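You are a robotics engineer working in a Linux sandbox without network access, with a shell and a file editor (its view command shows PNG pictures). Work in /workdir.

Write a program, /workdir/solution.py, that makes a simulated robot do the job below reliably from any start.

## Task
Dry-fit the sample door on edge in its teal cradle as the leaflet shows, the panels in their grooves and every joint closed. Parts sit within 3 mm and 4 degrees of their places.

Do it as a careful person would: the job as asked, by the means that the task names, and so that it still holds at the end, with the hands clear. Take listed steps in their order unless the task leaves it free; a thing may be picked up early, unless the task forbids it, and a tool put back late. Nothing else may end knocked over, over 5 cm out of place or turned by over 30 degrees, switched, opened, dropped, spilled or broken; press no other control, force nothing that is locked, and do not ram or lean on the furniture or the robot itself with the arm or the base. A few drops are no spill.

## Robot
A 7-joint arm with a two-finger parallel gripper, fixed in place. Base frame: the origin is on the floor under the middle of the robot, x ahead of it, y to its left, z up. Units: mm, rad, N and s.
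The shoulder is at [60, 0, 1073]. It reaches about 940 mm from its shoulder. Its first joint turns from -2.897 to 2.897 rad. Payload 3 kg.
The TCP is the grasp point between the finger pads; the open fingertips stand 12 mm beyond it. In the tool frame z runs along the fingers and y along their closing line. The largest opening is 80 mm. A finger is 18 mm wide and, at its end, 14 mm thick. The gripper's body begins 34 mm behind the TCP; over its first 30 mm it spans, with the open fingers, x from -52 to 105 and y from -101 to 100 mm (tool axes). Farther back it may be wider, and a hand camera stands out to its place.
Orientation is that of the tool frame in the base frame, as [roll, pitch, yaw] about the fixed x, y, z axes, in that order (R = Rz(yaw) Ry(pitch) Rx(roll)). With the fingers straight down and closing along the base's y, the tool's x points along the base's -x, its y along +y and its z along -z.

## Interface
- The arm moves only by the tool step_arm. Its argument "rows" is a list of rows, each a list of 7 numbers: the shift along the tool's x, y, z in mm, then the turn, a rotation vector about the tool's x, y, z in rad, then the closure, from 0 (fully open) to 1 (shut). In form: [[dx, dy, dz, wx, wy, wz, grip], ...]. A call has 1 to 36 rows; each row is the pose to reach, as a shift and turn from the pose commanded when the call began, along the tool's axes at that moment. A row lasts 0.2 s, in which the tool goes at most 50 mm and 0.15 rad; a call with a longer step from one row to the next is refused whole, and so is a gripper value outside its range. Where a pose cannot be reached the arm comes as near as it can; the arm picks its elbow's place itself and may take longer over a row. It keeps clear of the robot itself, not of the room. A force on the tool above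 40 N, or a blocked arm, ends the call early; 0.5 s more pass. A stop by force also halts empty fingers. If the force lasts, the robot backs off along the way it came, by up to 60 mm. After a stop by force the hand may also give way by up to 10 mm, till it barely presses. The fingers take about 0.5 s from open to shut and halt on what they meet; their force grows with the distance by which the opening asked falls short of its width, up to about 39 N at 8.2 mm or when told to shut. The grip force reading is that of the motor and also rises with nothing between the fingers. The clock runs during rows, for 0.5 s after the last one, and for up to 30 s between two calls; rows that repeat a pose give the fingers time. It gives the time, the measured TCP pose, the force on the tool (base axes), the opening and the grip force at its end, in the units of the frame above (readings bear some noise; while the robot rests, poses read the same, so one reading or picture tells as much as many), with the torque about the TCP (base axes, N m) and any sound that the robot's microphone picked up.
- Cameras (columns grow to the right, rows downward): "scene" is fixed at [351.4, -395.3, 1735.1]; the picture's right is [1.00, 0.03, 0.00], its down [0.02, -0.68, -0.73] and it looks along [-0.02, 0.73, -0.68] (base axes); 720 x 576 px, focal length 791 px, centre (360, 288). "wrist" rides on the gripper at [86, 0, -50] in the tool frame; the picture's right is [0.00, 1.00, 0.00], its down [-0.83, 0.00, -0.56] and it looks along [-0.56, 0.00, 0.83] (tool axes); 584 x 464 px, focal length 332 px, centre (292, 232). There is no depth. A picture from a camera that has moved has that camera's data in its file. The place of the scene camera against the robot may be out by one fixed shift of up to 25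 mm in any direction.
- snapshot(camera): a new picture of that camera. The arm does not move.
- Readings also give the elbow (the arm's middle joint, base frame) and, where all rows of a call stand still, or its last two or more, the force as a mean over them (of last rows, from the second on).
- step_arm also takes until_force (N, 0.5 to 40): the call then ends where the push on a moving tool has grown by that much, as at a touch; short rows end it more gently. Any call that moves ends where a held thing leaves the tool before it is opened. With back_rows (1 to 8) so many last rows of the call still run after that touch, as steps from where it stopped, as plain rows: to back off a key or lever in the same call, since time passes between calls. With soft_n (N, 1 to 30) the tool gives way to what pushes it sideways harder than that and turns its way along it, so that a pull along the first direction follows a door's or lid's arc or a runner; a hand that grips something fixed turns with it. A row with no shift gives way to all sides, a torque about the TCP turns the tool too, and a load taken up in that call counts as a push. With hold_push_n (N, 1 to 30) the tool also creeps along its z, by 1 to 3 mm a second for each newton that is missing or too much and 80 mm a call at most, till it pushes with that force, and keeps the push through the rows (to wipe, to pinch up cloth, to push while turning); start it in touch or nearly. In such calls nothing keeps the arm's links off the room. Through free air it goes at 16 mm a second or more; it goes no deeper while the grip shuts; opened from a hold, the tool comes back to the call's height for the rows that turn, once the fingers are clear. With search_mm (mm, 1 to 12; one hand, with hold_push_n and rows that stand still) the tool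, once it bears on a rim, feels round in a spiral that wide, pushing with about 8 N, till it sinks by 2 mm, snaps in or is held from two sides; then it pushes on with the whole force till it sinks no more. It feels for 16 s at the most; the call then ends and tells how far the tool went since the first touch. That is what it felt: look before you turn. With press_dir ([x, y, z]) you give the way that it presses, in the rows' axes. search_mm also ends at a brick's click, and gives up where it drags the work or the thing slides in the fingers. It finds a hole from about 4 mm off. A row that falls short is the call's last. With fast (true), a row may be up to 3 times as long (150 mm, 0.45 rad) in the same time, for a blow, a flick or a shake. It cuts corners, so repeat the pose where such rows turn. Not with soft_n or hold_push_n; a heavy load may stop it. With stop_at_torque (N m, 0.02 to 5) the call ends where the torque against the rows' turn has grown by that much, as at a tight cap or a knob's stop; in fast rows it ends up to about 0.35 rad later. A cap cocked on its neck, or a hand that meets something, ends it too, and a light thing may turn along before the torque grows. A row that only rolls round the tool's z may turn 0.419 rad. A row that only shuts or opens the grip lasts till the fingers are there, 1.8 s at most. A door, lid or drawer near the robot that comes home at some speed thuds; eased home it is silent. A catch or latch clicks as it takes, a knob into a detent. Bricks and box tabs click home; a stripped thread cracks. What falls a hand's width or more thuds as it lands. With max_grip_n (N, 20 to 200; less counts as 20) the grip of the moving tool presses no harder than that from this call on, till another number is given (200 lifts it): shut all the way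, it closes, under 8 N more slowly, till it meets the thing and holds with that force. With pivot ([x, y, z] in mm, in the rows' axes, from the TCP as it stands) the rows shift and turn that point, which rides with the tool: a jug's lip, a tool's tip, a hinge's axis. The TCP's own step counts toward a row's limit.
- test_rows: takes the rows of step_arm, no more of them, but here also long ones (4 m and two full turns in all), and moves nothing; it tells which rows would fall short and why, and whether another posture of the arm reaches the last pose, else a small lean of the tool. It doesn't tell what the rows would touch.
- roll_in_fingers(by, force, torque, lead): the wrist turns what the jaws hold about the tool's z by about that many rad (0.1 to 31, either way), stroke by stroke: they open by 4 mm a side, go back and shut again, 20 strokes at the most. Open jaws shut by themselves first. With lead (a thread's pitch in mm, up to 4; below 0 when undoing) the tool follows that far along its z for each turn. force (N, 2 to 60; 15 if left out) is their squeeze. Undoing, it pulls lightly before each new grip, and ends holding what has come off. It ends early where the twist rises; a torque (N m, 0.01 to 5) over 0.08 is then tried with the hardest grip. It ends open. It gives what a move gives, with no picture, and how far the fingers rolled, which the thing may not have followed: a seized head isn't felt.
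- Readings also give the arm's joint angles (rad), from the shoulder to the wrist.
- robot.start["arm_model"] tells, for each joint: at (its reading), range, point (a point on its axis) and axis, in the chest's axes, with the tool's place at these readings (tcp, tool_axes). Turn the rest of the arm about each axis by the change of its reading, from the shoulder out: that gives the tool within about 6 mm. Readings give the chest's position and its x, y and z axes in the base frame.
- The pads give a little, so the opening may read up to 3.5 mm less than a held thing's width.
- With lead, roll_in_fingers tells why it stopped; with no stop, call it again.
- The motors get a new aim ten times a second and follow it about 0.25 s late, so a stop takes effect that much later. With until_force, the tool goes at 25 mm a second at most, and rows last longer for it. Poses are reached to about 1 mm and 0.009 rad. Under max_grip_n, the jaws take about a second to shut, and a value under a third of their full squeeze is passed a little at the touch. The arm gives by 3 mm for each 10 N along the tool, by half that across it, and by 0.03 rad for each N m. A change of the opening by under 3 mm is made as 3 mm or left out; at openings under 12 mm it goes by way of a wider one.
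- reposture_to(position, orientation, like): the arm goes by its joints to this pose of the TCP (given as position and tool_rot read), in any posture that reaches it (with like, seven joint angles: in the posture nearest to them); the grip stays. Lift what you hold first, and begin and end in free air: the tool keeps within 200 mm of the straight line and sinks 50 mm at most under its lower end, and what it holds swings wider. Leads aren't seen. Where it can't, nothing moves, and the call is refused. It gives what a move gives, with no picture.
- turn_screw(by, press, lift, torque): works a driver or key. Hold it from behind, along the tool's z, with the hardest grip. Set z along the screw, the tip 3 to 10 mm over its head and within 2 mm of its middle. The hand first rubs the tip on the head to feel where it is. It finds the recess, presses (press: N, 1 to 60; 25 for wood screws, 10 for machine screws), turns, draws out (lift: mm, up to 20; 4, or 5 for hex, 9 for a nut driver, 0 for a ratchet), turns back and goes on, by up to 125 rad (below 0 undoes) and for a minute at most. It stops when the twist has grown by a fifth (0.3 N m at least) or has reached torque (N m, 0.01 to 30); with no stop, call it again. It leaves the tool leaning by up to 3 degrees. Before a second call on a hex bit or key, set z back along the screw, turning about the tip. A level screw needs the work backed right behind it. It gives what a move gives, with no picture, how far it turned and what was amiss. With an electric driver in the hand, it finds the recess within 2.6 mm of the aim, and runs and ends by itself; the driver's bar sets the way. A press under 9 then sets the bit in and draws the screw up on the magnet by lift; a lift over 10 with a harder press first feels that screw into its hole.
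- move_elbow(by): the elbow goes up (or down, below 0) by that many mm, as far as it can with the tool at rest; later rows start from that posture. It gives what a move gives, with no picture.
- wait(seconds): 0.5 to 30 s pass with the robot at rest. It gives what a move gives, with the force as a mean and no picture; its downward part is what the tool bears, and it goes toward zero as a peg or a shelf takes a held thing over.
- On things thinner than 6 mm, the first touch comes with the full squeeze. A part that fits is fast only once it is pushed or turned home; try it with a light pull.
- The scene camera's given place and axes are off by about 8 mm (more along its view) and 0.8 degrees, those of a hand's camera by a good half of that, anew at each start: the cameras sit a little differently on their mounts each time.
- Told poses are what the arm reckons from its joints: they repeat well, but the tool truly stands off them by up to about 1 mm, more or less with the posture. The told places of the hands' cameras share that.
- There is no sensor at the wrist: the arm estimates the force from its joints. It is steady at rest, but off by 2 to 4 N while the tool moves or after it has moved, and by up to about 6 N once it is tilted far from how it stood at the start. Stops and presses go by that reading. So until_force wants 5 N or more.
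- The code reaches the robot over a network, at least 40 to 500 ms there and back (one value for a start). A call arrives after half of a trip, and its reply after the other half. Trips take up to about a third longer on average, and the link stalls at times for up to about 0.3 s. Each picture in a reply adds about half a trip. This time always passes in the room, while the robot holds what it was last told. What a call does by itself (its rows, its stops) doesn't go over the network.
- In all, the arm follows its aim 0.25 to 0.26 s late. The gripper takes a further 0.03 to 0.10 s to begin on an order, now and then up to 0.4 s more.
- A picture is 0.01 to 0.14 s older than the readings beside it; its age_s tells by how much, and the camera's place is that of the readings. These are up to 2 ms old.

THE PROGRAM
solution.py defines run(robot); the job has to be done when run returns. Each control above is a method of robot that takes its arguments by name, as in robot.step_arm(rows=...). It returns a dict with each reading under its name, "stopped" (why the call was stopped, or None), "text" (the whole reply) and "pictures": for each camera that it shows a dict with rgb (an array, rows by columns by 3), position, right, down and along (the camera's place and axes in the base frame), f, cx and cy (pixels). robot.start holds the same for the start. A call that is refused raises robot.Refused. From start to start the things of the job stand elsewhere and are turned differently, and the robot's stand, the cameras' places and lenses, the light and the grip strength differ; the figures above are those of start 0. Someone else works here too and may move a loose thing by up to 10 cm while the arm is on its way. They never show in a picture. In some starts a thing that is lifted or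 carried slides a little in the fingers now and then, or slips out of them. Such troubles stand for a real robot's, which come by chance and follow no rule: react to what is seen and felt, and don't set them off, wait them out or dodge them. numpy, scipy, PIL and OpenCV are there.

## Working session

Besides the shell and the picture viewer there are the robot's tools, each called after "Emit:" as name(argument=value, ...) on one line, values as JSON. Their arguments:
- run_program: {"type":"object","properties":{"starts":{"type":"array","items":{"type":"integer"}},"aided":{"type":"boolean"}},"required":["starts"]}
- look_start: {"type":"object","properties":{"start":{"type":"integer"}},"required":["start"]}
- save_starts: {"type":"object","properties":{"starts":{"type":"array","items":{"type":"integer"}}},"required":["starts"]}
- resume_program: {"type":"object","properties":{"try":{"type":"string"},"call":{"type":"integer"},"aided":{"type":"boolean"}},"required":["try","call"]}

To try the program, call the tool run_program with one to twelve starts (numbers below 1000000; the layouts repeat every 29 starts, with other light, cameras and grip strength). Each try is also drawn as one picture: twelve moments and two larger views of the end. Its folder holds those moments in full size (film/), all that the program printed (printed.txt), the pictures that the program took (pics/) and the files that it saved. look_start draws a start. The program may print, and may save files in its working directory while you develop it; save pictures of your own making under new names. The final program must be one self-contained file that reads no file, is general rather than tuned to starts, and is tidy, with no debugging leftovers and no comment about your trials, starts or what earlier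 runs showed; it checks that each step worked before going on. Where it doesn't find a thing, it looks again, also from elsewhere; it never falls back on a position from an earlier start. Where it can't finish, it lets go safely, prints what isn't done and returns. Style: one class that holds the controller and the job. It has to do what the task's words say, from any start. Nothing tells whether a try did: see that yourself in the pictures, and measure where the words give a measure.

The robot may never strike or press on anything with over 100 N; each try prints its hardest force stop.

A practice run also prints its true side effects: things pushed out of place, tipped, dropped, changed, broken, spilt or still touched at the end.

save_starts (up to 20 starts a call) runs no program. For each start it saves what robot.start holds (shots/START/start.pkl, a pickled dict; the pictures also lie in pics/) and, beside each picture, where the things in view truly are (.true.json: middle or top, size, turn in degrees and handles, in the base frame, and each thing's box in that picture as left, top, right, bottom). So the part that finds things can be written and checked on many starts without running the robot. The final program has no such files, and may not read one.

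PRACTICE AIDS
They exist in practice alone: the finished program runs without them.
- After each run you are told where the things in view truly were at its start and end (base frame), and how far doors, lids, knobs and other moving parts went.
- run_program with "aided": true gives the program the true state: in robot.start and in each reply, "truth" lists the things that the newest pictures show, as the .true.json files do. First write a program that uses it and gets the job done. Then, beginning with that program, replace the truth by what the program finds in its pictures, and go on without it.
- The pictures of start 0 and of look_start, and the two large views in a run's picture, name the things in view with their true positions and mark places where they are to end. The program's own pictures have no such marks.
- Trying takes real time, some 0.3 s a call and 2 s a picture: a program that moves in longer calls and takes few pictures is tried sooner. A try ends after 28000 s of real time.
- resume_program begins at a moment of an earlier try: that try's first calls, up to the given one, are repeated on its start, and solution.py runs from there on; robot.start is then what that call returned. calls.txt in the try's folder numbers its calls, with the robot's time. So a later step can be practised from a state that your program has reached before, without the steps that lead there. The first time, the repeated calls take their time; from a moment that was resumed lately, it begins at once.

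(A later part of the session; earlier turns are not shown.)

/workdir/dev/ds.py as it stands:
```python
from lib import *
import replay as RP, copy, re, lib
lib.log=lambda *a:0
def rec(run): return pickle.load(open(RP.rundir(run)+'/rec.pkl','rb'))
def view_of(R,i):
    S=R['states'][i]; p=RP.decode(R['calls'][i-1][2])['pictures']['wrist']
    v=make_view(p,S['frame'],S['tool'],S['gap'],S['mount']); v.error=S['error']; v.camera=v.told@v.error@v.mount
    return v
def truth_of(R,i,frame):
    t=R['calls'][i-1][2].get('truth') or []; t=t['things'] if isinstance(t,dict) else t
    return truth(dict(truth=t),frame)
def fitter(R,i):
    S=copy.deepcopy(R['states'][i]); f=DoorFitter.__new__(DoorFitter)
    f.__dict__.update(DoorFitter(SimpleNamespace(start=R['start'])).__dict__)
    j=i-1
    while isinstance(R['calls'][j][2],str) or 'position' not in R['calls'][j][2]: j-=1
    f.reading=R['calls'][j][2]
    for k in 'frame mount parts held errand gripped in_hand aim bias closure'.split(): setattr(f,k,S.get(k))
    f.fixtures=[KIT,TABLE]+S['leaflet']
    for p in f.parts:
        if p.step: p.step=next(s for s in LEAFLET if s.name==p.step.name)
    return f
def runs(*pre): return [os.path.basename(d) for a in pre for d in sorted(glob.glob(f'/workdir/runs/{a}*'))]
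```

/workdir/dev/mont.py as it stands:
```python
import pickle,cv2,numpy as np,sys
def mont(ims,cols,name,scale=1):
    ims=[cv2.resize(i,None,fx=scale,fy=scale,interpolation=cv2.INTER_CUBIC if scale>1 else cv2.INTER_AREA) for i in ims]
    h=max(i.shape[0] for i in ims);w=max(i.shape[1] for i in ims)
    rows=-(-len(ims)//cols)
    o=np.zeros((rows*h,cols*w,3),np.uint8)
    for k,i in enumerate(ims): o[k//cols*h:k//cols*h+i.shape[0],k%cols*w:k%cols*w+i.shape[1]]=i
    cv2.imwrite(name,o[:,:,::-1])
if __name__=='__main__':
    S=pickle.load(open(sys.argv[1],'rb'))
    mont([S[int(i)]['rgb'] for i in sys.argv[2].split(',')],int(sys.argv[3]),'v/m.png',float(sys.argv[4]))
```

Emit:
run_program(starts=[124,125,126,127,128,129,130,131,132,133,134,135], aided=true)

```text
start 124: the program ran to its end; ended at 788 s after 365 calls; force stops 0; side effects: none; picture: runs/023_start124/film.png
truly, at the start (base frame, mm): door stile middle [364.0, 350.0, 754.0], turned -45.0 degrees; door stile middle [516.0, 502.0, 754.0], turned -45.0 degrees; end rail middle [297.0, 653.0, 757.0], turned -7.0 degrees; mid rail middle [110.0, 607.0, 741.0], turned 47.0 degrees; end rail middle [350.0, 712.0, 741.0], turned 168.0 degrees; door panel middle [615.0, 163.0, 796.0], turned -45.0 degrees; door panel middle [693.0, 240.0, 796.0], turned -45.0 degrees; door cradle middle [438.0, 424.0, 777.0], turned -45.0 degrees; sample door kit board middle [438.0, 424.0, 743.0], turned -45.0 degrees; sample door leaflet middle [622.0, 608.0, 853.0], turned -45.0 degrees
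truly, at the end (base frame, mm): door stile middle [438.0, 424.0, 764.0], turned -45.0 degrees; door stile middle [439.0, 423.0, 919.0], turned -45.0 degrees; end rail middle [341.0, 522.0, 842.0], turned -45.0 degrees; mid rail middle [437.0, 425.0, 842.0], turned -45.0 degrees; end rail middle [535.0, 327.0, 842.0], turned 135.0 degrees; door panel middle [486.0, 376.0, 841.0], turned -45.0 degrees; door panel middle [389.0, 473.0, 841.0], turned -45.0 degrees; door cradle middle [438.0, 424.0, 777.0], turned -45.0 degrees; sample door kit board middle [438.0, 424.0, 743.0], turned -45.0 degrees
Mishap: dropped.
Mishap: dropped.
The door is dry-fitted.
calls 365 real 1016 | 365 END  2

start 125: the program ran to its end; ended at 556 s after 293 calls; force stops 0; side effects: door rail a was dropped, not set down; door stile b was dropped, not set down; picture: runs/023_start125/film.png
truly, at the start (base frame, mm): door stile middle [555.0, 190.0, 754.0], turned -90.0 degrees; door stile middle [770.0, 190.0, 754.0], turned -90.0 degrees; end rail middle [765.0, 384.0, 743.0], turned -84.0 degrees; mid rail middle [490.0, 529.0, 739.0], turned 24.0 degrees; end rail middle [502.0, 254.0, 741.0], turned 159.0 degrees; door panel middle [600.0, -120.0, 796.0], turned -90.0 degrees; door panel middle [710.0, -120.0, 796.0], turned -90.0 degrees; door cradle middle [660.0, 190.0, 777.0], turned -90.0 degrees; sample door kit board middle [660.0, 190.0, 743.0], turned -90.0 degrees
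truly, at the end (base frame, mm): door stile middle [660.0, 189.0, 764.0], turned -90.0 degrees; door stile middle [660.0, 190.0, 919.0], turned -90.0 degrees; end rail middle [660.0, 328.0, 842.0], turned -90.0 degrees; mid rail middle [660.0, 190.0, 842.0], turned -90.0 degrees; end rail middle [660.0, 52.0, 842.0], turned 90.0 degrees; door panel middle [660.0, 121.0, 841.0], turned -90.0 degrees; door panel middle [660.0, 260.0, 841.0], turned -90.0 degrees; door cradle middle [660.0, 190.0, 777.0], turned -90.0 degrees; sample door kit board middle [660.0, 190.0, 743.0], turned -90.0 degrees
Mishap: dropped.
Mishap: dropped.
The door is dry-fitted.
calls 293 real 784 | 293 END  2

start 126: the program ran to its end; ended at 530 s after 304 calls; force stops 0; side effects: door rail b was dropped, not set down; door stile b was dropped, not set down; picture: runs/023_start126/film.png
truly, at the start (base frame, mm): door stile middle [293.0, 491.0, 754.0], turned -45.0 degrees; door stile middle [445.0, 643.0, 754.0], turned -45.0 degrees; end rail middle [17.0, 768.0, 741.0], turned 26.0 degrees; mid rail middle [182.0, 504.0, 737.0], turned 45.0 degrees; end rail middle [107.0, 591.0, 740.0], turned 150.0 degrees; door panel middle [544.0, 304.0, 796.0], turned -45.0 degrees; door panel middle [622.0, 382.0, 796.0], turned -45.0 degrees; door cradle middle [368.0, 566.0, 777.0], turned -45.0 degrees; sample door kit board middle [368.0, 566.0, 743.0], turned -45.0 degrees
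truly, at the end (base frame, mm): door stile middle [368.0, 566.0, 764.0], turned -45.0 degrees; door stile middle [368.0, 566.0, 919.0], turned -45.0 degrees; end rail middle [466.0, 469.0, 842.0], turned 135.0 degrees; mid rail middle [368.0, 566.0, 842.0], turned 135.0 degrees; end rail middle [270.0, 664.0, 842.0], turned -45.0 degrees; door panel middle [416.0, 518.0, 841.0], turned -45.0 degrees; door panel middle [319.0, 615.0, 841.0], turned -45.0 degrees; door cradle middle [368.0, 566.0, 777.0], turned -45.0 degrees; sample door kit board middle [368.0, 566.0, 743.0], turned -45.0 degrees
Mishap: dropped.
Mishap: dropped.
The door is dry-fitted.
calls 304 real 667 | 304 END  2

start 127: the program ran to its end; ended at 596 s after 335 calls; force stops 0; side effects: door rail b was dropped, not set down; door stile a was dropped, not set down; picture: runs/023_start127/film.png
truly, at the start (base frame, mm): door stile middle [455.0, 140.0, 754.0], turned -90.0 degrees; door stile middle [670.0, 140.0, 754.0], turned -90.0 degrees; end rail middle [426.0, 562.0, 741.0], turned 103.0 degrees; mid rail middle [413.0, 479.0, 741.0], turned 84.0 degrees; end rail middle [416.0, 120.0, 741.0], turned -4.0 degrees; door panel middle [500.0, -170.0, 796.0], turned -90.0 degrees; door panel middle [610.0, -170.0, 796.0], turned -90.0 degrees
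truly, at the end (base frame, mm): door stile middle [560.0, 140.0, 764.0], turned -90.0 degrees; door stile middle [561.0, 140.0, 919.0], turned -90.0 degrees; end rail middle [560.0, 2.0, 842.0], turned 89.0 degrees; mid rail middle [560.0, 140.0, 842.0], turned 90.0 degrees; end rail middle [560.0, 278.0, 842.0], turned -90.0 degrees; door panel middle [560.0, 71.0, 841.0], turned -90.0 degrees; door panel middle [560.0, 210.0, 841.0], turned -90.0 degrees; door cradle middle [560.0, 140.0, 777.0], turned -90.0 degrees; sample door kit board middle [560.0, 140.0, 743.0], turned -90.0 degrees
Mishap: dropped.
Mishap: dropped.
Mishap: the end rail slipped out of the fingers.
The door is dry-fitted.
calls 335 real 754 | 335 END  3

start 128: the program ran to its end; ended at 1076 s after 473 calls; force stops 0; side effects: door rail a on the floor; picture: runs/023_start128/film.png
truly, at the start (base frame, mm): door stile middle [349.0, 419.0, 754.0], turned -40.0 degrees; door stile middle [481.0, 608.0, 754.0], turned -45.0 degrees; end rail middle [116.0, 662.0, 741.0], turned -140.0 degrees; mid rail middle [36.0, 672.0, 741.0], turned -152.0 degrees; end rail middle [153.0, 556.0, 741.0], turned -59.0 degrees; door panel middle [580.0, 269.0, 796.0], turned -45.0 degrees; door panel middle [658.0, 346.0, 796.0], turned -45.0 degrees
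truly, at the end (base frame, mm): door stile middle [403.0, 530.0, 764.0], turned -45.0 degrees; door stile middle [623.0, 445.0, 754.0], turned -45.0 degrees; end rail middle [-27.0, 289.0, 9.0], turned -41.0 degrees; mid rail middle [403.0, 530.0, 842.0], turned -45.0 degrees; end rail middle [305.0, 628.0, 842.0], turned -45.0 degrees; door panel middle [580.0, 269.0, 796.0], turned -45.0 degrees; door panel middle [354.0, 579.0, 841.0], turned -45.0 degrees
Mishap: the end rail slipped out of the fingers.
Mishap: the end rail slipped out of the fingers.
Mishap: the end rail slipped out of the fingers.
Mishap: dropped.
Mishap: no end rail is to be seen.
Mishap: no end rail is to be seen.
Mishap: no end rail is to be seen.
Mishap: no end rail is to be seen.
Mishap: no end rail is to be seen.
Not done: right end rail, right panel, top stile.
calls 473 real 1409 | 473 END right end rail, right panel, top stile 9

start 129: the program ran to its end; ended at 979 s after 517 calls; force stops 0; side effects: door stile b was dropped, not set down; door rail a was dropped, not set down; picture: runs/023_start129/film.png
truly, at the start (base frame, mm): door stile middle [546.0, 114.0, 754.0], turned 103.0 degrees; door stile middle [770.0, 90.0, 754.0], turned -90.0 degrees; end rail middle [775.0, 295.0, 741.0], turned 121.0 degrees; mid rail middle [671.0, 436.0, 741.0], turned -45.0 degrees; end rail middle [531.0, 356.0, 741.0], turned -179.0 degrees; door panel middle [600.0, -220.0, 796.0], turned -90.0 degrees; door panel middle [710.0, -220.0, 796.0], turned -90.0 degrees; door cradle middle [660.0, 90.0, 777.0], turned -90.0 degrees; sample door kit board middle [660.0, 90.0, 743.0], turned -90.0 degrees
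truly, at the end (base frame, mm): door stile middle [660.0, 91.0, 764.0], turned 90.0 degrees; door stile middle [661.0, 91.0, 919.0], turned 90.0 degrees; end rail middle [660.0, -47.0, 842.0], turned 90.0 degrees; mid rail middle [660.0, 91.0, 842.0], turned -90.0 degrees; end rail middle [660.0, 228.0, 842.0], turned -90.0 degrees; door panel middle [660.0, 23.0, 841.0], turned -90.0 degrees; door panel middle [660.0, 160.0, 841.0], turned -90.0 degrees; door cradle middle [660.0, 90.0, 777.0], turned -90.0 degrees; sample door kit board middle [660.0, 90.0, 743.0], turned -90.0 degrees
Mishap: dropped.
Mishap: dropped.
Mishap: the fingers missed the top stile.
The door is dry-fitted.
calls 517 real 1226 | 517 END  3

start 130: the program ran to its end; ended at 899 s after 343 calls; force stops 0; side effects: door rail m on the floor; door rail m was dropped, not set down; picture: runs/023_start130/film.png
truly, at the start (base frame, mm): door stile middle [435.0, 350.0, 754.0], turned -45.0 degrees; door stile middle [587.0, 502.0, 754.0], turned -45.0 degrees; end rail middle [114.0, 669.0, 739.0], turned 161.0 degrees; mid rail middle [295.0, 419.0, 741.0], turned 60.0 degrees; end rail middle [339.0, 770.0, 741.0], turned -166.0 degrees; door panel middle [686.0, 163.0, 796.0], turned -45.0 degrees; door panel middle [764.0, 240.0, 796.0], turned -45.0 degrees; door cradle middle [509.0, 424.0, 777.0], turned -45.0 degrees; sample door kit board middle [509.0, 424.0, 743.0], turned -45.0 degrees; sample door leaflet middle [703.0, 616.0, 853.0], turned -47.0 degrees
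truly, at the end (base frame, mm): door stile middle [509.0, 424.0, 764.0], turned -45.0 degrees; door stile middle [729.0, 338.0, 754.0], turned -45.0 degrees; mid rail middle [276.0, 131.0, 9.0], turned -45.0 degrees; end rail middle [339.0, 770.0, 741.0], turned -166.0 degrees
Mishap: dropped.
Mishap: dropped.
Mishap: no mid rail is to be seen.
Mishap: no mid rail is to be seen.
Mishap: no mid rail is to be seen.
Mishap: no mid rail is to be seen.
Mishap: no mid rail is to be seen.
Mishap: no mid rail is to be seen.
Mishap: no mid rail is to be seen.
Not done: mid rail, right end rail, right panel, top stile.
calls 343 real 1370 | 343 END mid rail, right end rail, right panel, top stile 9

start 131: the program ran to its end; ended at 855 s after 426 calls; force stops 0; side effects: door stile b was dropped, not set down; door rail b was dropped, not set down; picture: runs/023_start131/film.png
truly, at the start (base frame, mm): door stile middle [518.0, 183.0, 754.0], turned 83.0 degrees; door stile middle [770.0, 240.0, 754.0], turned -90.0 degrees; end rail middle [477.0, 392.0, 735.0], turned 143.0 degrees; mid rail middle [646.0, 576.0, 741.0], turned 1.0 degrees; end rail middle [511.0, 516.0, 741.0], turned -36.0 degrees; door panel middle [600.0, -70.0, 796.0], turned -90.0 degrees; door panel middle [710.0, -70.0, 796.0], turned -90.0 degrees
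truly, at the end (base frame, mm): door stile middle [660.0, 241.0, 764.0], turned 90.0 degrees; door stile middle [660.0, 239.0, 919.0], turned -90.0 degrees; end rail middle [660.0, 378.0, 842.0], turned -90.0 degrees; mid rail middle [660.0, 242.0, 842.0], turned 89.0 degrees; end rail middle [660.0, 103.0, 842.0], turned 90.0 degrees; door panel middle [660.0, 173.0, 841.0], turned -90.0 degrees; door panel middle [660.0, 310.0, 841.0], turned -90.0 degrees; door cradle middle [660.0, 240.0, 777.0], turned -90.0 degrees; sample door kit board middle [660.0, 240.0, 743.0], turned -90.0 degrees
Mishap: dropped.
Mishap: the end rail slipped out of the fingers.
Mishap: dropped.
The door is dry-fitted.
calls 426 real 1066 | 426 END  3

start 132: the program ran to its end; ended at 1074 s after 506 calls; force stops 0; side effects: none; picture: runs/023_start132/film.png
truly, at the start (base frame, mm): door stile middle [293.0, 421.0, 754.0], turned -45.0 degrees; door stile middle [445.0, 573.0, 754.0], turned -45.0 degrees; end rail middle [181.0, 805.0, 741.0], turned -17.0 degrees; mid rail middle [294.0, 768.0, 741.0], turned 49.0 degrees; end rail middle [37.0, 692.0, 748.0], turned -135.0 degrees; door panel middle [544.0, 233.0, 796.0], turned -45.0 degrees; door panel middle [622.0, 311.0, 796.0], turned -45.0 degrees; door cradle middle [368.0, 495.0, 777.0], turned -45.0 degrees; sample door kit board middle [368.0, 495.0, 743.0], turned -45.0 degrees; sample door leaflet middle [551.0, 679.0, 853.0], turned -45.0 degrees
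truly, at the end (base frame, mm): door stile middle [368.0, 495.0, 764.0], turned -45.0 degrees; door stile middle [369.0, 494.0, 919.0], turned -45.0 degrees; end rail middle [270.0, 592.0, 842.0], turned -45.0 degrees; mid rail middle [367.0, 496.0, 842.0], turned 135.0 degrees; end rail middle [465.0, 398.0, 842.0], turned 135.0 degrees; door panel middle [415.0, 448.0, 841.0], turned -45.0 degrees; door panel middle [318.0, 545.0, 841.0], turned -45.0 degrees; door cradle middle [367.0, 495.0, 777.0], turned -45.0 degrees; sample door kit board middle [367.0, 495.0, 743.0], turned -45.0 degrees
Mishap: dropped.
Mishap: the mid rail slipped out of the fingers.
Mishap: the mid rail slipped out of the fingers.
Mishap: the end rail slipped out of the fingers.
Mishap: the top stile slipped out of the fingers.
Mishap: dropped.
Mishap: the top stile is no longer where it was.
The door is dry-fitted.
calls 506 real 1360 | 506 END  7

start 133: the program ran to its end; ended at 612 s after 332 calls; force stops 0; side effects: door rail m was dropped, not set down; door stile a was dropped, not set down; picture: runs/023_start133/film.png
truly, at the start (base frame, mm): door stile middle [315.0, 473.0, 754.0], turned 127.0 degrees; door stile middle [552.0, 608.0, 754.0], turned -45.0 degrees; end rail middle [69.0, 730.0, 741.0], turned -79.0 degrees; mid rail middle [147.0, 626.0, 741.0], turned -6.0 degrees; end rail middle [236.0, 782.0, 741.0], turned -171.0 degrees; door panel middle [651.0, 269.0, 796.0], turned -45.0 degrees; door panel middle [728.0, 346.0, 796.0], turned -45.0 degrees; door cradle middle [474.0, 530.0, 777.0], turned -45.0 degrees; sample door kit board middle [474.0, 530.0, 743.0], turned -45.0 degrees
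truly, at the end (base frame, mm): door stile middle [473.0, 531.0, 764.0], turned 135.0 degrees; door stile middle [475.0, 530.0, 919.0], turned -45.0 degrees; end rail middle [376.0, 628.0, 842.0], turned -45.0 degrees; mid rail middle [474.0, 530.0, 842.0], turned -45.0 degrees; end rail middle [571.0, 433.0, 842.0], turned 135.0 degrees; door panel middle [424.0, 580.0, 841.0], turned -45.0 degrees; door panel middle [523.0, 481.0, 841.0], turned -45.0 degrees; door cradle middle [474.0, 530.0, 777.0], turned -45.0 degrees; sample door kit board middle [474.0, 530.0, 743.0], turned -45.0 degrees
Mishap: dropped.
Mishap: the panel slipped out of the fingers.
Mishap: dropped.
The door is dry-fitted.
calls 332 real 792 | 332 END  3

start 134: the program ran to its end; ended at 1362 s after 674 calls; force stops 0; side effects: door stile a was dropped, not set down; door rail a was dropped, not set down; picture: runs/023_start134/film.png
truly, at the start (base frame, mm): door stile middle [482.0, -43.0, 754.0], turned 75.0 degrees; door stile middle [720.0, 140.0, 754.0], turned -90.0 degrees; end rail middle [704.0, 353.0, 741.0], turned 151.0 degrees; mid rail middle [662.0, 489.0, 741.0], turned -90.0 degrees; end rail middle [460.0, 475.0, 741.0], turned 149.0 degrees; door panel middle [550.0, -170.0, 796.0], turned -90.0 degrees; door panel middle [660.0, -170.0, 796.0], turned -90.0 degrees; door cradle middle [610.0, 140.0, 777.0], turned -90.0 degrees; sample door kit board middle [610.0, 140.0, 743.0], turned -90.0 degrees
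truly, at the end (base frame, mm): door stile middle [610.0, 140.0, 764.0], turned -90.0 degrees; door stile middle [610.0, 139.0, 919.0], turned -90.0 degrees; end rail middle [610.0, 2.0, 842.0], turned 91.0 degrees; mid rail middle [610.0, 141.0, 842.0], turned -90.0 degrees; end rail middle [609.0, 278.0, 842.0], turned -90.0 degrees; door panel middle [610.0, 71.0, 841.0], turned -90.0 degrees; door panel middle [610.0, 210.0, 841.0], turned -90.0 degrees; door cradle middle [610.0, 140.0, 777.0], turned -90.0 degrees; sample door kit board middle [610.0, 140.0, 743.0], turned -90.0 degrees
Mishap: dropped.
Mishap: something is in the way of the bottom stile.
Mishap: the arm was stopped: stopped in row 9: the force on the tool changed by as much as was asked; the commanded pose now lies on the row's line, as far along as the tool got.
Mishap: the bottom stile slipped out of the fingers.
Mishap: the end rail slipped out of the fingers.
Mishap: dropped.
Mishap: the fingers missed the end rail.
Mishap: the end rail slipped out of the fingers.
The door is dry-fitted.
calls 674 real 1632 | 674 END  8

start 135: the program ran to its end; ended at 947 s after 541 calls; force stops 0; side effects: none; picture: runs/023_start135/film.png
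truly, at the start (base frame, mm): door stile middle [562.0, 119.0, 754.0], turned 95.0 degrees; door stile middle [820.0, 90.0, 754.0], turned -90.0 degrees; end rail middle [837.0, 390.0, 743.0], turned -57.0 degrees; mid rail middle [574.0, 479.0, 741.0], turned -128.0 degrees; end rail middle [643.0, 482.0, 756.0], turned 174.0 degrees; door panel middle [650.0, -220.0, 796.0], turned -90.0 degrees; door panel middle [760.0, -220.0, 796.0], turned -90.0 degrees; door cradle middle [710.0, 90.0, 777.0], turned -90.0 degrees; sample door kit board middle [710.0, 90.0, 743.0], turned -90.0 degrees
truly, at the end (base frame, mm): door stile middle [710.0, 90.0, 764.0], turned 90.0 degrees; door stile middle [711.0, 89.0, 919.0], turned -90.0 degrees; end rail middle [711.0, -48.0, 842.0], turned 90.0 degrees; mid rail middle [711.0, 90.0, 842.0], turned -90.0 degrees; end rail middle [711.0, 228.0, 842.0], turned -90.0 degrees; door panel middle [711.0, 22.0, 841.0], turned -90.0 degrees; door panel middle [711.0, 160.0, 841.0], turned -90.0 degrees; door cradle middle [710.0, 90.0, 777.0], turned -90.0 degrees; sample door kit board middle [710.0, 90.0, 743.0], turned -90.0 degrees
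Mishap: dropped.
Mishap: dropped.
The door is dry-fitted.
calls 541 real 1214 | 541 END  2
```

```bash
cd /workdir/runs; for d in 023_*; do echo "== $d"; grep -E "DROPPED|MISHAP|short|drag |Trace" $d/log.txt | cut -c1-110 | uniq -f1; grep " pick " $d/log.txt | awk '{printf "%s:%s%s ", $1, substr($3,1,3), ($3=="panel"?$4:$5)}'; echo; done
```

```text
== 023_start124
20 DROPPED bottom stile [0.09 -84.7 159.8]
21 MISHAP dropped
160 DROPPED mid rail [64.7 32.7 178.8]
161 MISHAP dropped
10:bot0 38:bot0 61:top2.1 80:end1.3 101:end2.8 128:pan0 149:mid0.83 190:mid0.5 214:mid0.5 246:mid0 268:end2.3 291:end2.8 320:pan0 342:top1.5 
== 023_start125
65 DROPPED end rail [-7.4 20.2 139.8]
66 MISHAP dropped
252 DROPPED top stile [190.8 85.6 187.4]
253 MISHAP dropped
12:bot0 35:top0 53:end0.5 83:end0 102:end0.83 128:pan0 150:mid0.83 175:mid0 197:end0.83 220:pan0 242:top0 270:top2.8 
== 023_start126
75 DROPPED end rail [-160.7 -131.4 150.2]
76 MISHAP dropped
264 DROPPED top stile [163.9 81.5 187]
265 MISHAP dropped
22:bot0 45:top0 63:end0 93:end0.83 116:pan0 138:mid2.3 160:mid0.83 184:mid0 206:end4.7 231:pan0 253:top0 282:top5.5 
== 023_start127
24 DROPPED bottom stile [1.9 -61.4 166.4]
25 MISHAP dropped
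97 DROPPED end rail [-9.2 -129.4 139.2]
98 MISHAP dropped
222 MISHAP the end rail slipped out of the fingers
224 short [-4.2 -6.9 -3.9 0.34 -0.11 -0.36] [0.4 0.9 0.1]
14:bot0.75 44:bot0 66:top0.42 84:end0.83 118:end1.7 142:pan0 163:mid2.2 189:mid0 211:end1 242:end8.2 267:end0.83 291:pan0 313:top0 
== 023_start128
106 MISHAP the end rail slipped out of the fingers
302 DROPPED end rail [-148.4 -16.6 358.6]
303 MISHAP dropped
333 MISHAP no end rail is to be seen
12:bot0 35:top0 53:end0 73:mid1.5 94:end0.83 124:end0 148:end0 174:end0 195:pan0 217:mid1.5 241:mid0 263:end3.7 291:end3.8 
== 023_start129
197 DROPPED end rail [-161.4 82.6 253.2]
198 MISHAP dropped
298 DROPPED top stile [119.5 68 222.5]
299 MISHAP dropped
316 drag top stile [119.8 94.4 9.1] [169.8 94.4 9.1] [50 0] 12 -0.13
362 MISHAP the fingers missed the top stile
381 drag top stile [162.8 108.7 9.3] [180.5 91 9.3] [25 0] 22 -0.63
12:bot0 35:top0 53:end0.83 79:pan0 115:mid4.7 143:mid0 185:end3.3 216:end2 238:end1.3 265:pan0 287:top0 355:top1.5 421:top2.2 458:top3.4 495:top0 
== 023_start130
45 DROPPED top stile [3.9 109.3 128.9]
46 MISHAP dropped
140 DROPPED mid rail [-34.5 -47.2 336]
141 MISHAP dropped
168 MISHAP no mid rail is to be seen
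12:bot0 35:top0.42 63:top0.42 82:end0 108:pan0 129:mid0.83 
== 023_start131
55 drag mid rail [-336.2 -13.4 9.2] [-311.2 -13.4 9.2] [25 0] 56 -3.1
231 DROPPED end rail [10.8 -65.8 318.1]
232 MISHAP dropped
251 drag end rail [21.7 -56.4 19.3] [21.7 -81.4 19.3] [25 0] 56 -3.1
287 MISHAP the end rail slipped out of the fingers
385 DROPPED top stile [212.7 88.7 195.3]
386 MISHAP dropped
13:bot0 37:top0 83:end2.2 105:end0 126:pan0 148:mid2.7 173:mid0.83 196:mid0 218:end1.7 278:end7.7 305:end5.7 323:end0.83 352:pan0 374:top0 404:top0 
== 023_start132
113 DROPPED mid rail [-40.3 9.6 282.1]
114 MISHAP dropped
140 MISHAP the mid rail slipped out of the fingers
282 MISHAP the end rail slipped out of the fingers
356 MISHAP the top stile slipped out of the fingers
385 DROPPED top stile [209.5 91.3 149.6]
386 MISHAP dropped
418 MISHAP the top stile is no longer where it was
13:bot0 36:top2.1 55:end1.3 81:pan0 102:mid4.3 132:mid1.3 159:mid1.8 187:mid1.3 211:mid0.83 236:mid0 258:mid0 273:end3 300:end2.7 324:pan0 346:top0 374:top0.75 414:top1.5 445:top2.7 483:top1.2 
== 023_start133
22 DROPPED bottom stile [-64.2 -124 161]
23 MISHAP dropped
139 MISHAP the panel slipped out of the fingers
189 DROPPED mid rail [73.3 42 199.4]
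190 MISHAP dropped
12:bot0 40:bot0 63:top0.42 82:end0 112:end0 132:pan0 156:pan0 178:mid0.5 219:mid0 242:end5.7 267:end0 287:pan0 309:top0 
== 023_start134
24 DROPPED bottom stile [146.2 -87.1 219]
25 MISHAP dropped
66 short [2.9 -0.21 -0.82 0.11 0.11 -0] [-0.8 0 -3.4]
81 MISHAP something is in the way of the bottom stile
106 MISHAP the arm was stopped: stopped in row 9: the force on the tool changed by as much as was asked; the c
212 MISHAP the bottom stile slipped out of the fingers
452 MISHAP the end rail slipped out of the fingers
481 DROPPED end rail [-177.4 87.1 201.5]
482 MISHAP dropped
507 MISHAP the fingers missed the end rail
526 drag end rail [-85.9 103.2 9.7] [-175.9 103.2 9.7] [90 30] 56 -3.1
561 MISHAP the end rail slipped out of the fingers
14:bot0 43:bot3.5 100:bot0.83 125:bot0.83 163:bot5.4 202:bot0 230:bot3.7 267:bot3.4 305:bot0 328:top0.75 347:end1.7 377:pan0 399:mid2.2 421:mid0 443:end2.3 471:end1.3 500:end1.8 553:end2.7 580:end3.7 603:end0.83 630:pan0 652:top0 
== 023_start135
23 DROPPED bottom stile [-28.9 -144.2 130.5]
24 MISHAP dropped
159 DROPPED mid rail [-295.2 -66.8 250.3]
160 MISHAP dropped
13:bot0 41:bot0 64:top0 82:end2.8 103:end0 127:pan0 149:mid0 177:mid0.83 201:mid0 223:end0.83 248:end0 268:pan0 290:top0 313:top0 336:top0 359:top0 382:top0 405:top0 428:top0 451:top0 474:top0 497:top0 519:top0 
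```

```bash
cd /workdir/runs; grep -vE "inspect (end|mid|pan|bot)|gap|lifted|STEP" 023_start135/log.txt | sed -n '/^290/,$p' | cut -c1-140 | head -40; grep -E "inspect" 023_start135/log.txt | grep -E "^(290|313|336|541)"; grep -E "inspect top" 023_start135/log.txt
```

```text
290 pick top stile 0 41 [218.2 96.1 21.3] [0 0 4.5 180 0 0] [0 0 187.5] 0
294 hover top stile 0.75 [-2.1 -0.14 0.15 0.06 0.27 0.11] [216.1 96 21.4]
304 hold top stile 0.91 [-0.04 0.15 -0.26 0.01 0.54 -0.13] [0.11 0.41 239.2]
306 hold top stile 0.9 [-0.05 0.16 -0.28 0.01 0.59 -0.14] [-0.21 -0.17 205.6]
308 lower [0.51 0.73 0.02] [-0.2 -1.5 0.4] True
313 inspect top stile 0.73 [3 -0.04 187.3] 0.07 False
313 pick top stile 0 41 [3 -0.04 187.3] [0 0 4.5 180 0 0] [216 95 22.5] 0
315 hover top stile 0.87 [-0.71 0.32 0.28 -0.12 0.1 -0.03] [2.3 0.28 187.6]
325 hold top stile 0.78 [0.02 0.21 0.21 0.05 -0.21 -0.05] [217.2 96 62.9]
327 hold top stile 0.76 [-0 -0.06 0.09 -0 0.01 0] [215.5 95 31.5]
329 lower [0.16 0.23 0.03] [-0.7 -1 -2.5] True
336 pick top stile 0 41 [216 95 22.5] [0 0 4.5 180 0 0] [0 0 187.5] 0
340 hover top stile 0.83 [-0.07 0.32 -0.14 0.03 -0.14 0.12] [215.9 95.3 22.4]
350 hold top stile 0.91 [0.02 0 0.07 0 -0.2 -0.11] [-0.17 0.59 239.3]
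352 hold top stile 0.91 [0.01 0.36 -0.09 0.06 -0.08 -0.13] [0.07 0.08 205.6]
354 lower [0.17 1.1 0.33] [-0.4 -0.4 -1.8] True
359 inspect top stile 0.76 [3.4 -0.01 187.4] 0.05 False
359 pick top stile 0 41 [3.4 -0.01 187.4] [0 0 4.5 180 0 0] [216 95 22.5] 0
361 hover top stile 0.88 [-0.97 0.31 0.31 -0.03 0.15 -0.05] [2.5 0.3 187.7]
371 hold top stile 0.79 [-0 0.24 0.06 0.05 0.04 -0.11] [216.6 96.1 62.8]
373 hold top stile 0.76 [0.01 0.09 0.17 0.02 -0.1 -0.09] [216.2 94.9 30.7]
375 lower [0.14 0.67 0.2] [-1 -1.1 -1.3] True
382 pick top stile 0 41 [216 95 22.5] [0 0 4.5 180 0 0] [0 0 187.5] 0
386 hover top stile 0.82 [-0.65 1.1 -0.11 -0.05 -0.03 0.19] [215.3 96.1 22.4]
396 hold top stile 0.91 [0.01 0.17 0.09 0.04 -0.08 -0.05] [0.29 -0.08 238.4]
398 hold top stile 0.91 [-0 0.14 0.01 0.03 0.02 -0.14] [0.11 0.49 204.9]
400 lower [0.12 0.88 0.64] [-2.2 -1.1 1] True
405 inspect top stile 0.73 [2.8 -0.39 187.4] 0.07 False
405 pick top stile 0 41 [2.8 -0.39 187.4] [0 0 4.5 180 0 0] [216 95 22.5] 0
407 hover top stile 0.86 [-0.89 0.6 0.3 -0.04 0.13 -0.03] [1.9 0.2 187.7]
417 hold top stile 0.77 [0.02 0.31 0.27 0.07 -0.22 0.01] [216.8 96.6 62.2]
419 hold top stile 0.87 [-0.02 0.06 -0.11 0 0.26 -0.07] [215.3 94.4 30.9]
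421 lower [0.14 0.43 -0.48] [-1.3 -2.1 0.6] True
428 pick top stile 0 41 [216 95 22.5] [0 0 4.5 180 0 0] [0 0 187.5] 0
432 hover top stile 0.82 [-0.66 0.19 -0.08 -0.02 -0.02 0.02] [215.3 95.2 22.4]
442 hold top stile 0.91 [-0 0.07 0 0.01 0.01 -0.07] [0.2 0.26 237.8]
444 hold top stile 0.91 [0.01 0.08 0.17 0.03 -0.17 -0.09] [-0.25 -0.18 205.5]
446 lower [0.15 0.72 0.26] [-2.7 -2.2 -1.3] True
451 inspect top stile 0.72 [2.7 -0.11 187.4] 0.07 False
451 pick top stile 0 41 [2.7 -0.11 187.4] [0 0 4.5 180 0 0] [216 95 22.5] 0
290 inspect end rail 0.63 [-137.9 -0.09 109.9] 0.01 True
290 inspect mid rail 0.7 [0.62 -0.16 110] 0 True
290 inspect end rail 0.53 [137.5 -0.29 109.9] 0.01 True
290 inspect panel 0.73 [-70.1 -0.22 109.4] 0.05 True
290 inspect panel 0.71 [68.1 -0.24 109.4] 0.06 True
290 inspect bottom stile 0.65 [0.02 0.06 32.5] 0.07 True
313 inspect top stile 0.73 [3 -0.04 187.3] 0.07 False
313 inspect end rail 0.75 [-139.4 2.6 109.2] 3 False
313 inspect mid rail 0.63 [0.63 -0.03 110] 0 True
313 inspect end rail 0.73 [139 2.7 109.4] 3.2 False
313 inspect panel 1 [-70.1 0 109.5] 0 True
313 inspect panel 1 [68.1 0 109.5] 0 True
313 inspect bottom stile 0.66 [0.04 0.28 32.6] 0.06 True
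336 inspect end rail 0.58 [-138 0.04 110] 0.05 True
336 inspect mid rail 0.58 [0.56 -0.05 110] 0.02 True
336 inspect end rail 0.61 [137.5 -0.28 109.9] 0.02 True
336 inspect panel 0.72 [-69.9 -0.16 109.4] 0.04 True
336 inspect panel 0.74 [67.9 -0.19 109.4] 0.04 True
336 inspect bottom stile 0.68 [0.01 0.22 32.5] 0.07 True
541 inspect top stile 0.72 [1.5 0.26 187.3] 0.06 True
541 inspect end rail 0.55 [-137.7 -0.07 110] 0.05 True
541 inspect mid rail 0.64 [0.6 -0.01 110] 0.01 True
541 inspect end rail 0.53 [137.5 -0.19 110] 0.04 True
541 inspect panel 1 [-69.4 0 109.5] 0 True
541 inspect panel 1 [67.9 0 109.5] 0 True
541 inspect bottom stile 0.72 [0.04 0.18 32.5] 0.04 True
313 inspect top stile 0.73 [3 -0.04 187.3] 0.07 False
359 inspect top stile 0.76 [3.4 -0.01 187.4] 0.05 False
405 inspect top stile 0.73 [2.8 -0.39 187.4] 0.07 False
451 inspect top stile 0.72 [2.7 -0.11 187.4] 0.07 False
497 inspect top stile 0.79 [1.9 0.22 187.3] 0.1 False
541 inspect top stile 0.72 [1.5 0.26 187.3] 0.06 True
```

```bash
cd /workdir/runs; grep -vE "inspect (end|mid|pan)|STEP" 023_start134/log.txt | sed -n '/^24/,/^328/p' | cut -c1-200
```

```text
24 DROPPED bottom stile [146.2 -87.1 219]
25 MISHAP dropped
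43 stock [pan[311 51 64]0.82 top[0 111 21]0.86 mid[-349 52 9]0.85 end[-213 94 9]0.79 bot[147 -86 23]0.83 pan[310 -60 65]0.72 end[-335 -150 10]0.72]
43 pick bottom stile 3.5 41 [146.7 -85.9 23.1] [30 0 4.5 179 0 -18.8] [0 0 32.5] 0
46 hover bottom stile 0.89 [-0.35 0.19 0.1 -0.07 -0.07 0.07] [147 -86.2 23.2]
50 gap 18.9 30.8 [0.3 0 1.8]
51 lifted 18.4 [-1.6 0.3 -2.2]
55 hold bottom stile 0.36 [-0.02 0.01 -0.04 0.03 0.12 -0.05] [0.16 0.48 152.4]
57 hold bottom stile 0.32 [-0 -0.07 0 0.04 0.02 0.03] [0.79 0.05 120.6]
59 lower [2.6 -0.12 71.1] [-1 -2.9 -1.1] True
62 lower [-2.7 0.5 77.7] [-1.5 -0.8 1.5] True
65 lower [2.7 -0.72 69.1] [-0.4 -4 -1.9] True
66 short [2.9 -0.21 -0.82 0.11 0.11 -0] [-0.8 0 -3.4]
69 lower [1.2 0.53 67.4] [-2.9 -0.2 2.2] True
72 lower [2.3 1.1 72.2] [-0.9 -3.6 -1.9] True
75 lower [0.27 -0.57 71.4] [0.3 -3.1 1.5] True
78 lower [-0.43 -0.24 73] [0 -2.8 -1.9] True
81 lower [1.2 -0.32 68.1] [0.4 -4.2 -1.5] True
81 MISHAP something is in the way of the bottom stile
82 lifted 18.4 [-0.3 -0.7 -3.4]
100 stock [pan[311 51 64]0.79 top[0 111 22]0.87 mid[-349 52 9]0.85 end[-213 94 9]0.79 bot[-16 -146 10]0.75 end[-335 -150 10]0.72 pan[311 -60 65]0.67]
100 pick bottom stile 0.83 72 [-15.9 -146.2 9.7] [0 -6.5 0 26.1 -112.9 -112.9] [230 -125 160] 0
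103 hover bottom stile 0.85 [0 0.94 0.41 -0.17 0.01 -0.32] [-16 -145.8 8.8]
106 MISHAP the arm was stopped: stopped in row 9: the force on the tool changed by as much as was asked; the commanded pose now lies on the row's line, as far along as the tool got
125 stock [pan[311 51 64]0.82 top[0 111 21]0.86 mid[-349 52 9]0.85 end[-213 94 9]0.78 bot[-16 -146 10]0.75 end[-335 -150 9]0.72 pan[310 -60 65]0.69]
125 pick bottom stile 0.83 72 [-16 -146.2 9.8] [0 6.5 -0 88.3 20.4 20.4] [230 -125 160] 0
128 hover bottom stile 0.84 [0 -1 -0.67 0.1 -0.06 0.46] [-16.1 -145.6 8.8]
132 gap 45.1 30.6 [0.4 -0.3 1.9]
133 lifted 45.1 [-0.4 -0.5 -3]
139 hold bottom stile 0.93 [0.79 -0.07 -1.6 0.05 -0.09 -0.12] [229.5 -122.9 200.1]
141 hold bottom stile 0.91 [0.66 -0.28 -1.4 0 0.06 -0.06] [230 -125.3 168]
143 lower [0.23 0.3 1.5] [1.6 0.5 -0.4] True
163 stock [pan[311 51 64]0.81 top[0 111 21]0.86 mid[-349 52 9]0.85 end[-213 94 9]0.78 end[-335 -150 9]0.73 pan[310 -60 65]0.72 bot[232 -125 161]0.71]
163 pick bottom stile 5.4 41 [232 -125 161.3] [0 0 9.5 -168.4 2.5 -35.8] [200 -135 22.5] 8
166 hover bottom stile 0.91 [-0 -0.26 -0.37 -0.55 0.17 0.15] [232.3 -124.7 161.3]
170 gap 18.9 31.2 [0.6 0.9 -0.1]
171 lifted 18.9 [0.5 1.1 -4.8]
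174 REFUSED reposture_to it found no way there; nothing moved
179 hold bottom stile 0.83 [-0.01 -0.11 0.05 0.04 -0.08 -0.05] [201 -134.5 61.3]
181 hold bottom stile 0.86 [-0.05 -0.61 0.08 -0.06 0.06 -0.07] [198.7 -134.9 30.2]
183 lower [-0.92 0.26 0.75] [-2.5 0.9 1.1] True
202 stock [pan[311 51 64]0.83 top[0 111 21]0.87 mid[-349 52 9]0.84 end[-213 94 9]0.79 pan[311 -60 64]0.72 bot[200 -135 23]0.82 end[-335 -150 9]0.72]
202 pick bottom stile 0 41 [199.9 -135.1 22.9] [0 0 4.5 180 0 0] [0 0 32.5] 0
205 hover bottom stile 0.89 [-0.09 0.13 0.08 -0.05 -0.02 -0.07] [199.8 -134.9 23]
209 gap 18.9 30.6 [-0.7 0.5 1.9]
210 lifted 18.9 [-0.3 0.6 -3.2]
212 MISHAP the bottom stile slipped out of the fingers
230 stock [pan[311 51 64]0.81 top[0 111 21]0.87 mid[-349 52 9]0.85 end[-213 94 9]0.79 pan[310 -60 64]0.72 end[-335 -150 10]0.72 bot[183 -178 5]0.84]
230 pick bottom stile 3.7 53 [182.8 -178.4 4.7] [0 -9 0 26.1 -112.9 -112.9] [230 -125 160] 0
233 hover bottom stile 0.79 [0 -1.3 0.05 -0.46 0.13 0.28] [182.8 -178.8 5.9]
237 gap 44.8 30.7 [-2.5 1.2 -0.1]
238 lifted 44.8 [-3 1.7 -3.9]
244 hold bottom stile 0.86 [-1.6 -0.06 3.2 0.07 0.08 -0.11] [229.9 -128.5 200.2]
246 hold bottom stile 0.82 [-1.5 -0.03 3.1 0.1 0.26 -0.17] [229.7 -125.1 168]
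248 lower [-0.5 0.03 1.6] [2 1.3 -0.5] True
267 stock [pan[311 51 64]0.81 top[0 111 21]0.87 mid[-349 52 9]0.84 end[-213 94 9]0.80 bot[232 -126 161]0.77 end[-335 -150 10]0.72 pan[310 -60 65]0.72]
267 pick bottom stile 3.4 41 [231.8 -125.7 161.5] [0 0 9.5 -0 -156 -0] [0 -135 22.5] 0
271 hover bottom stile 0.89 [0 -0.25 -1.6 0.05 -0.4 0.06] [230.2 -125.5 161.5]
275 gap 18.9 31.3 [0.3 -1.3 0.4]
276 lifted 18.9 [0.3 0.8 -3.7]
281 hold bottom stile 0.88 [-0.03 0.06 -0.11 0.07 0.45 -0.14] [0.15 -134.7 62.1]
283 hold bottom stile 0.88 [-0.02 -0.16 -0.21 0.05 0.62 -0.18] [-0.31 -135.2 30.3]
285 lower [0.38 -0.25 0.96] [1.2 0.9 -0.6] True
305 stock [pan[311 51 64]0.82 top[0 111 21]0.87 mid[-349 52 9]0.84 end[-213 94 9]0.79 bot[1 -136 23]0.81 end[-335 -150 9]0.71 pan[310 -60 65]0.70]
305 pick bottom stile 0 41 [0.67 -135.6 22.8] [0 0 4.5 180 0 0] [0 0 32.5] 0
308 hover bottom stile 0.87 [-0.36 0.19 0.3 -0.13 0 0.05] [0.31 -135.4 23]
312 gap 18.9 31.2 [-1.1 0.6 1.5]
313 lifted 18.9 [-0.6 -0.1 -2.1]
318 hold bottom stile 0.87 [-0.02 -0.18 -0.11 -0.05 0.24 -0.22] [0.28 0.8 153.1]
320 hold bottom stile 0.88 [-0.03 -0.11 -0.29 -0.03 0.36 -0.21] [-0.32 -0.21 120.1]
322 lower [-0.14 0.3 0.89] [-2.2 0.2 1.6] True
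328 inspect bottom stile 0.86 [0.02 0.27 32.5] 0.04 True
```

```bash
cd /workdir/runs; grep -h -A6 -E "pick (top|bottom) stile [0-9.]+ 41 \[[^]]*\] \[-?(30|60) " 02[23]_*/log.txt | grep -E "pick|hold|lifted" | cut -c1-130; cd ../dev; cat ovs.py; python ovs.py 023_start134 46,55,57 3 1
```

```text
10 pick bottom stile 2 41 [-0.03 -105 22.8] [30 0 4.5 180 0 0] [0 0 32.5] 0
18 lifted 19 [0.2 -0.3 -2.3]
23 hold bottom stile 0.92 [-0.02 0.35 -0.24 0.06 0.18 -0.05] [0.05 0.87 153.4]
25 hold bottom stile 0.91 [-0.02 0.29 -0.36 0.05 0.27 -0.05] [0.36 -0.62 119.9]
12 pick bottom stile 2 41 [0.28 -105 22.5] [-30 0 4.5 180 0 0] [0 0 32.5] 0
20 lifted 18.9 [-0.4 -0.8 -1.3]
25 hold bottom stile 0.86 [-0.04 -0.36 -0.18 -0.05 0.49 0.04] [0.05 0.92 153.2]
27 hold bottom stile 0.84 [-0.07 -0.45 -0.41 -0.03 0.9 0.03] [0.16 0.19 119.9]
270 pick top stile 2.8 41 [190.9 78.8 21.6] [30 0 4.5 177 0 0] [0 0 187.5] 3
279 lifted 19 [-0.7 -0.5 -3.8]
284 hold top stile 0.87 [-0.05 -0.22 -0.27 -0.03 0.65 0.02] [-0.55 0.43 238.6]
286 hold top stile 0.88 [-0.06 -0.1 -0.49 -0.02 0.84 -0.1] [0.2 -0.34 205]
282 pick top stile 5.5 41 [164.7 82.3 21.9] [30 0 9.5 -0 -156 -0] [0 0 187.5] 0
290 lifted 19 [-0.6 0.9 -2.3]
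295 hold top stile 0.94 [0.14 -0.12 -0.14 0.01 -0.42 -0.1] [0.06 0.03 239.1]
297 hold top stile 0.93 [0.16 0.17 -0.2 0.05 -0.35 -0.03] [0.06 0.31 206]
43 pick bottom stile 3.5 41 [146.7 -85.9 23.1] [30 0 4.5 179 0 -18.8] [0 0 32.5] 0
51 lifted 18.4 [-1.6 0.3 -2.2]
55 hold bottom stile 0.36 [-0.02 0.01 -0.04 0.03 0.12 -0.05] [0.16 0.48 152.4]
57 hold bottom stile 0.32 [-0 -0.07 0 0.04 0.02 0.03] [0.79 0.05 120.6]
# overlay of the recorded beliefs on given looks: ovs.py RUN ids cols scale
from ds import *
from mont import mont
R=rec(sys.argv[1]); out=[]
for i in map(int,sys.argv[2].split(',')):
    S=R['states'][i]; out.append(draw(view_of(R,i),S['parts'],[KIT],1))
    print(i,S['where'],[(t[0],t[1].round(),round(t[2]),t[3]) for t in truth_of(R,i,S['frame']) if 'rail' in t[0]])
mont(out,int(sys.argv[3]),'/workdir/v/m.png',float(sys.argv[4]))
46 hover [('end rail', array([-214.,   95.,   10.]), -118, 90), ('mid rail', array([-350.,   53.,   10.]), 0, 90), ('end rail', array([-336., -149.,   10.]), -121, 90)]
55 check_hold [('end rail', array([-214.,   95.,   10.]), -118, 90), ('mid rail', array([-350.,   53.,   10.]), 0, 90), ('end rail', array([-336., -149.,   10.]), -121, 90)]
57 check_hold [('end rail', array([-214.,   95.,   10.]), -118, 90), ('mid rail', array([-350.,   53.,   10.]), 0, 90), ('end rail', array([-336., -149.,   10.]), -121, 90)]
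```

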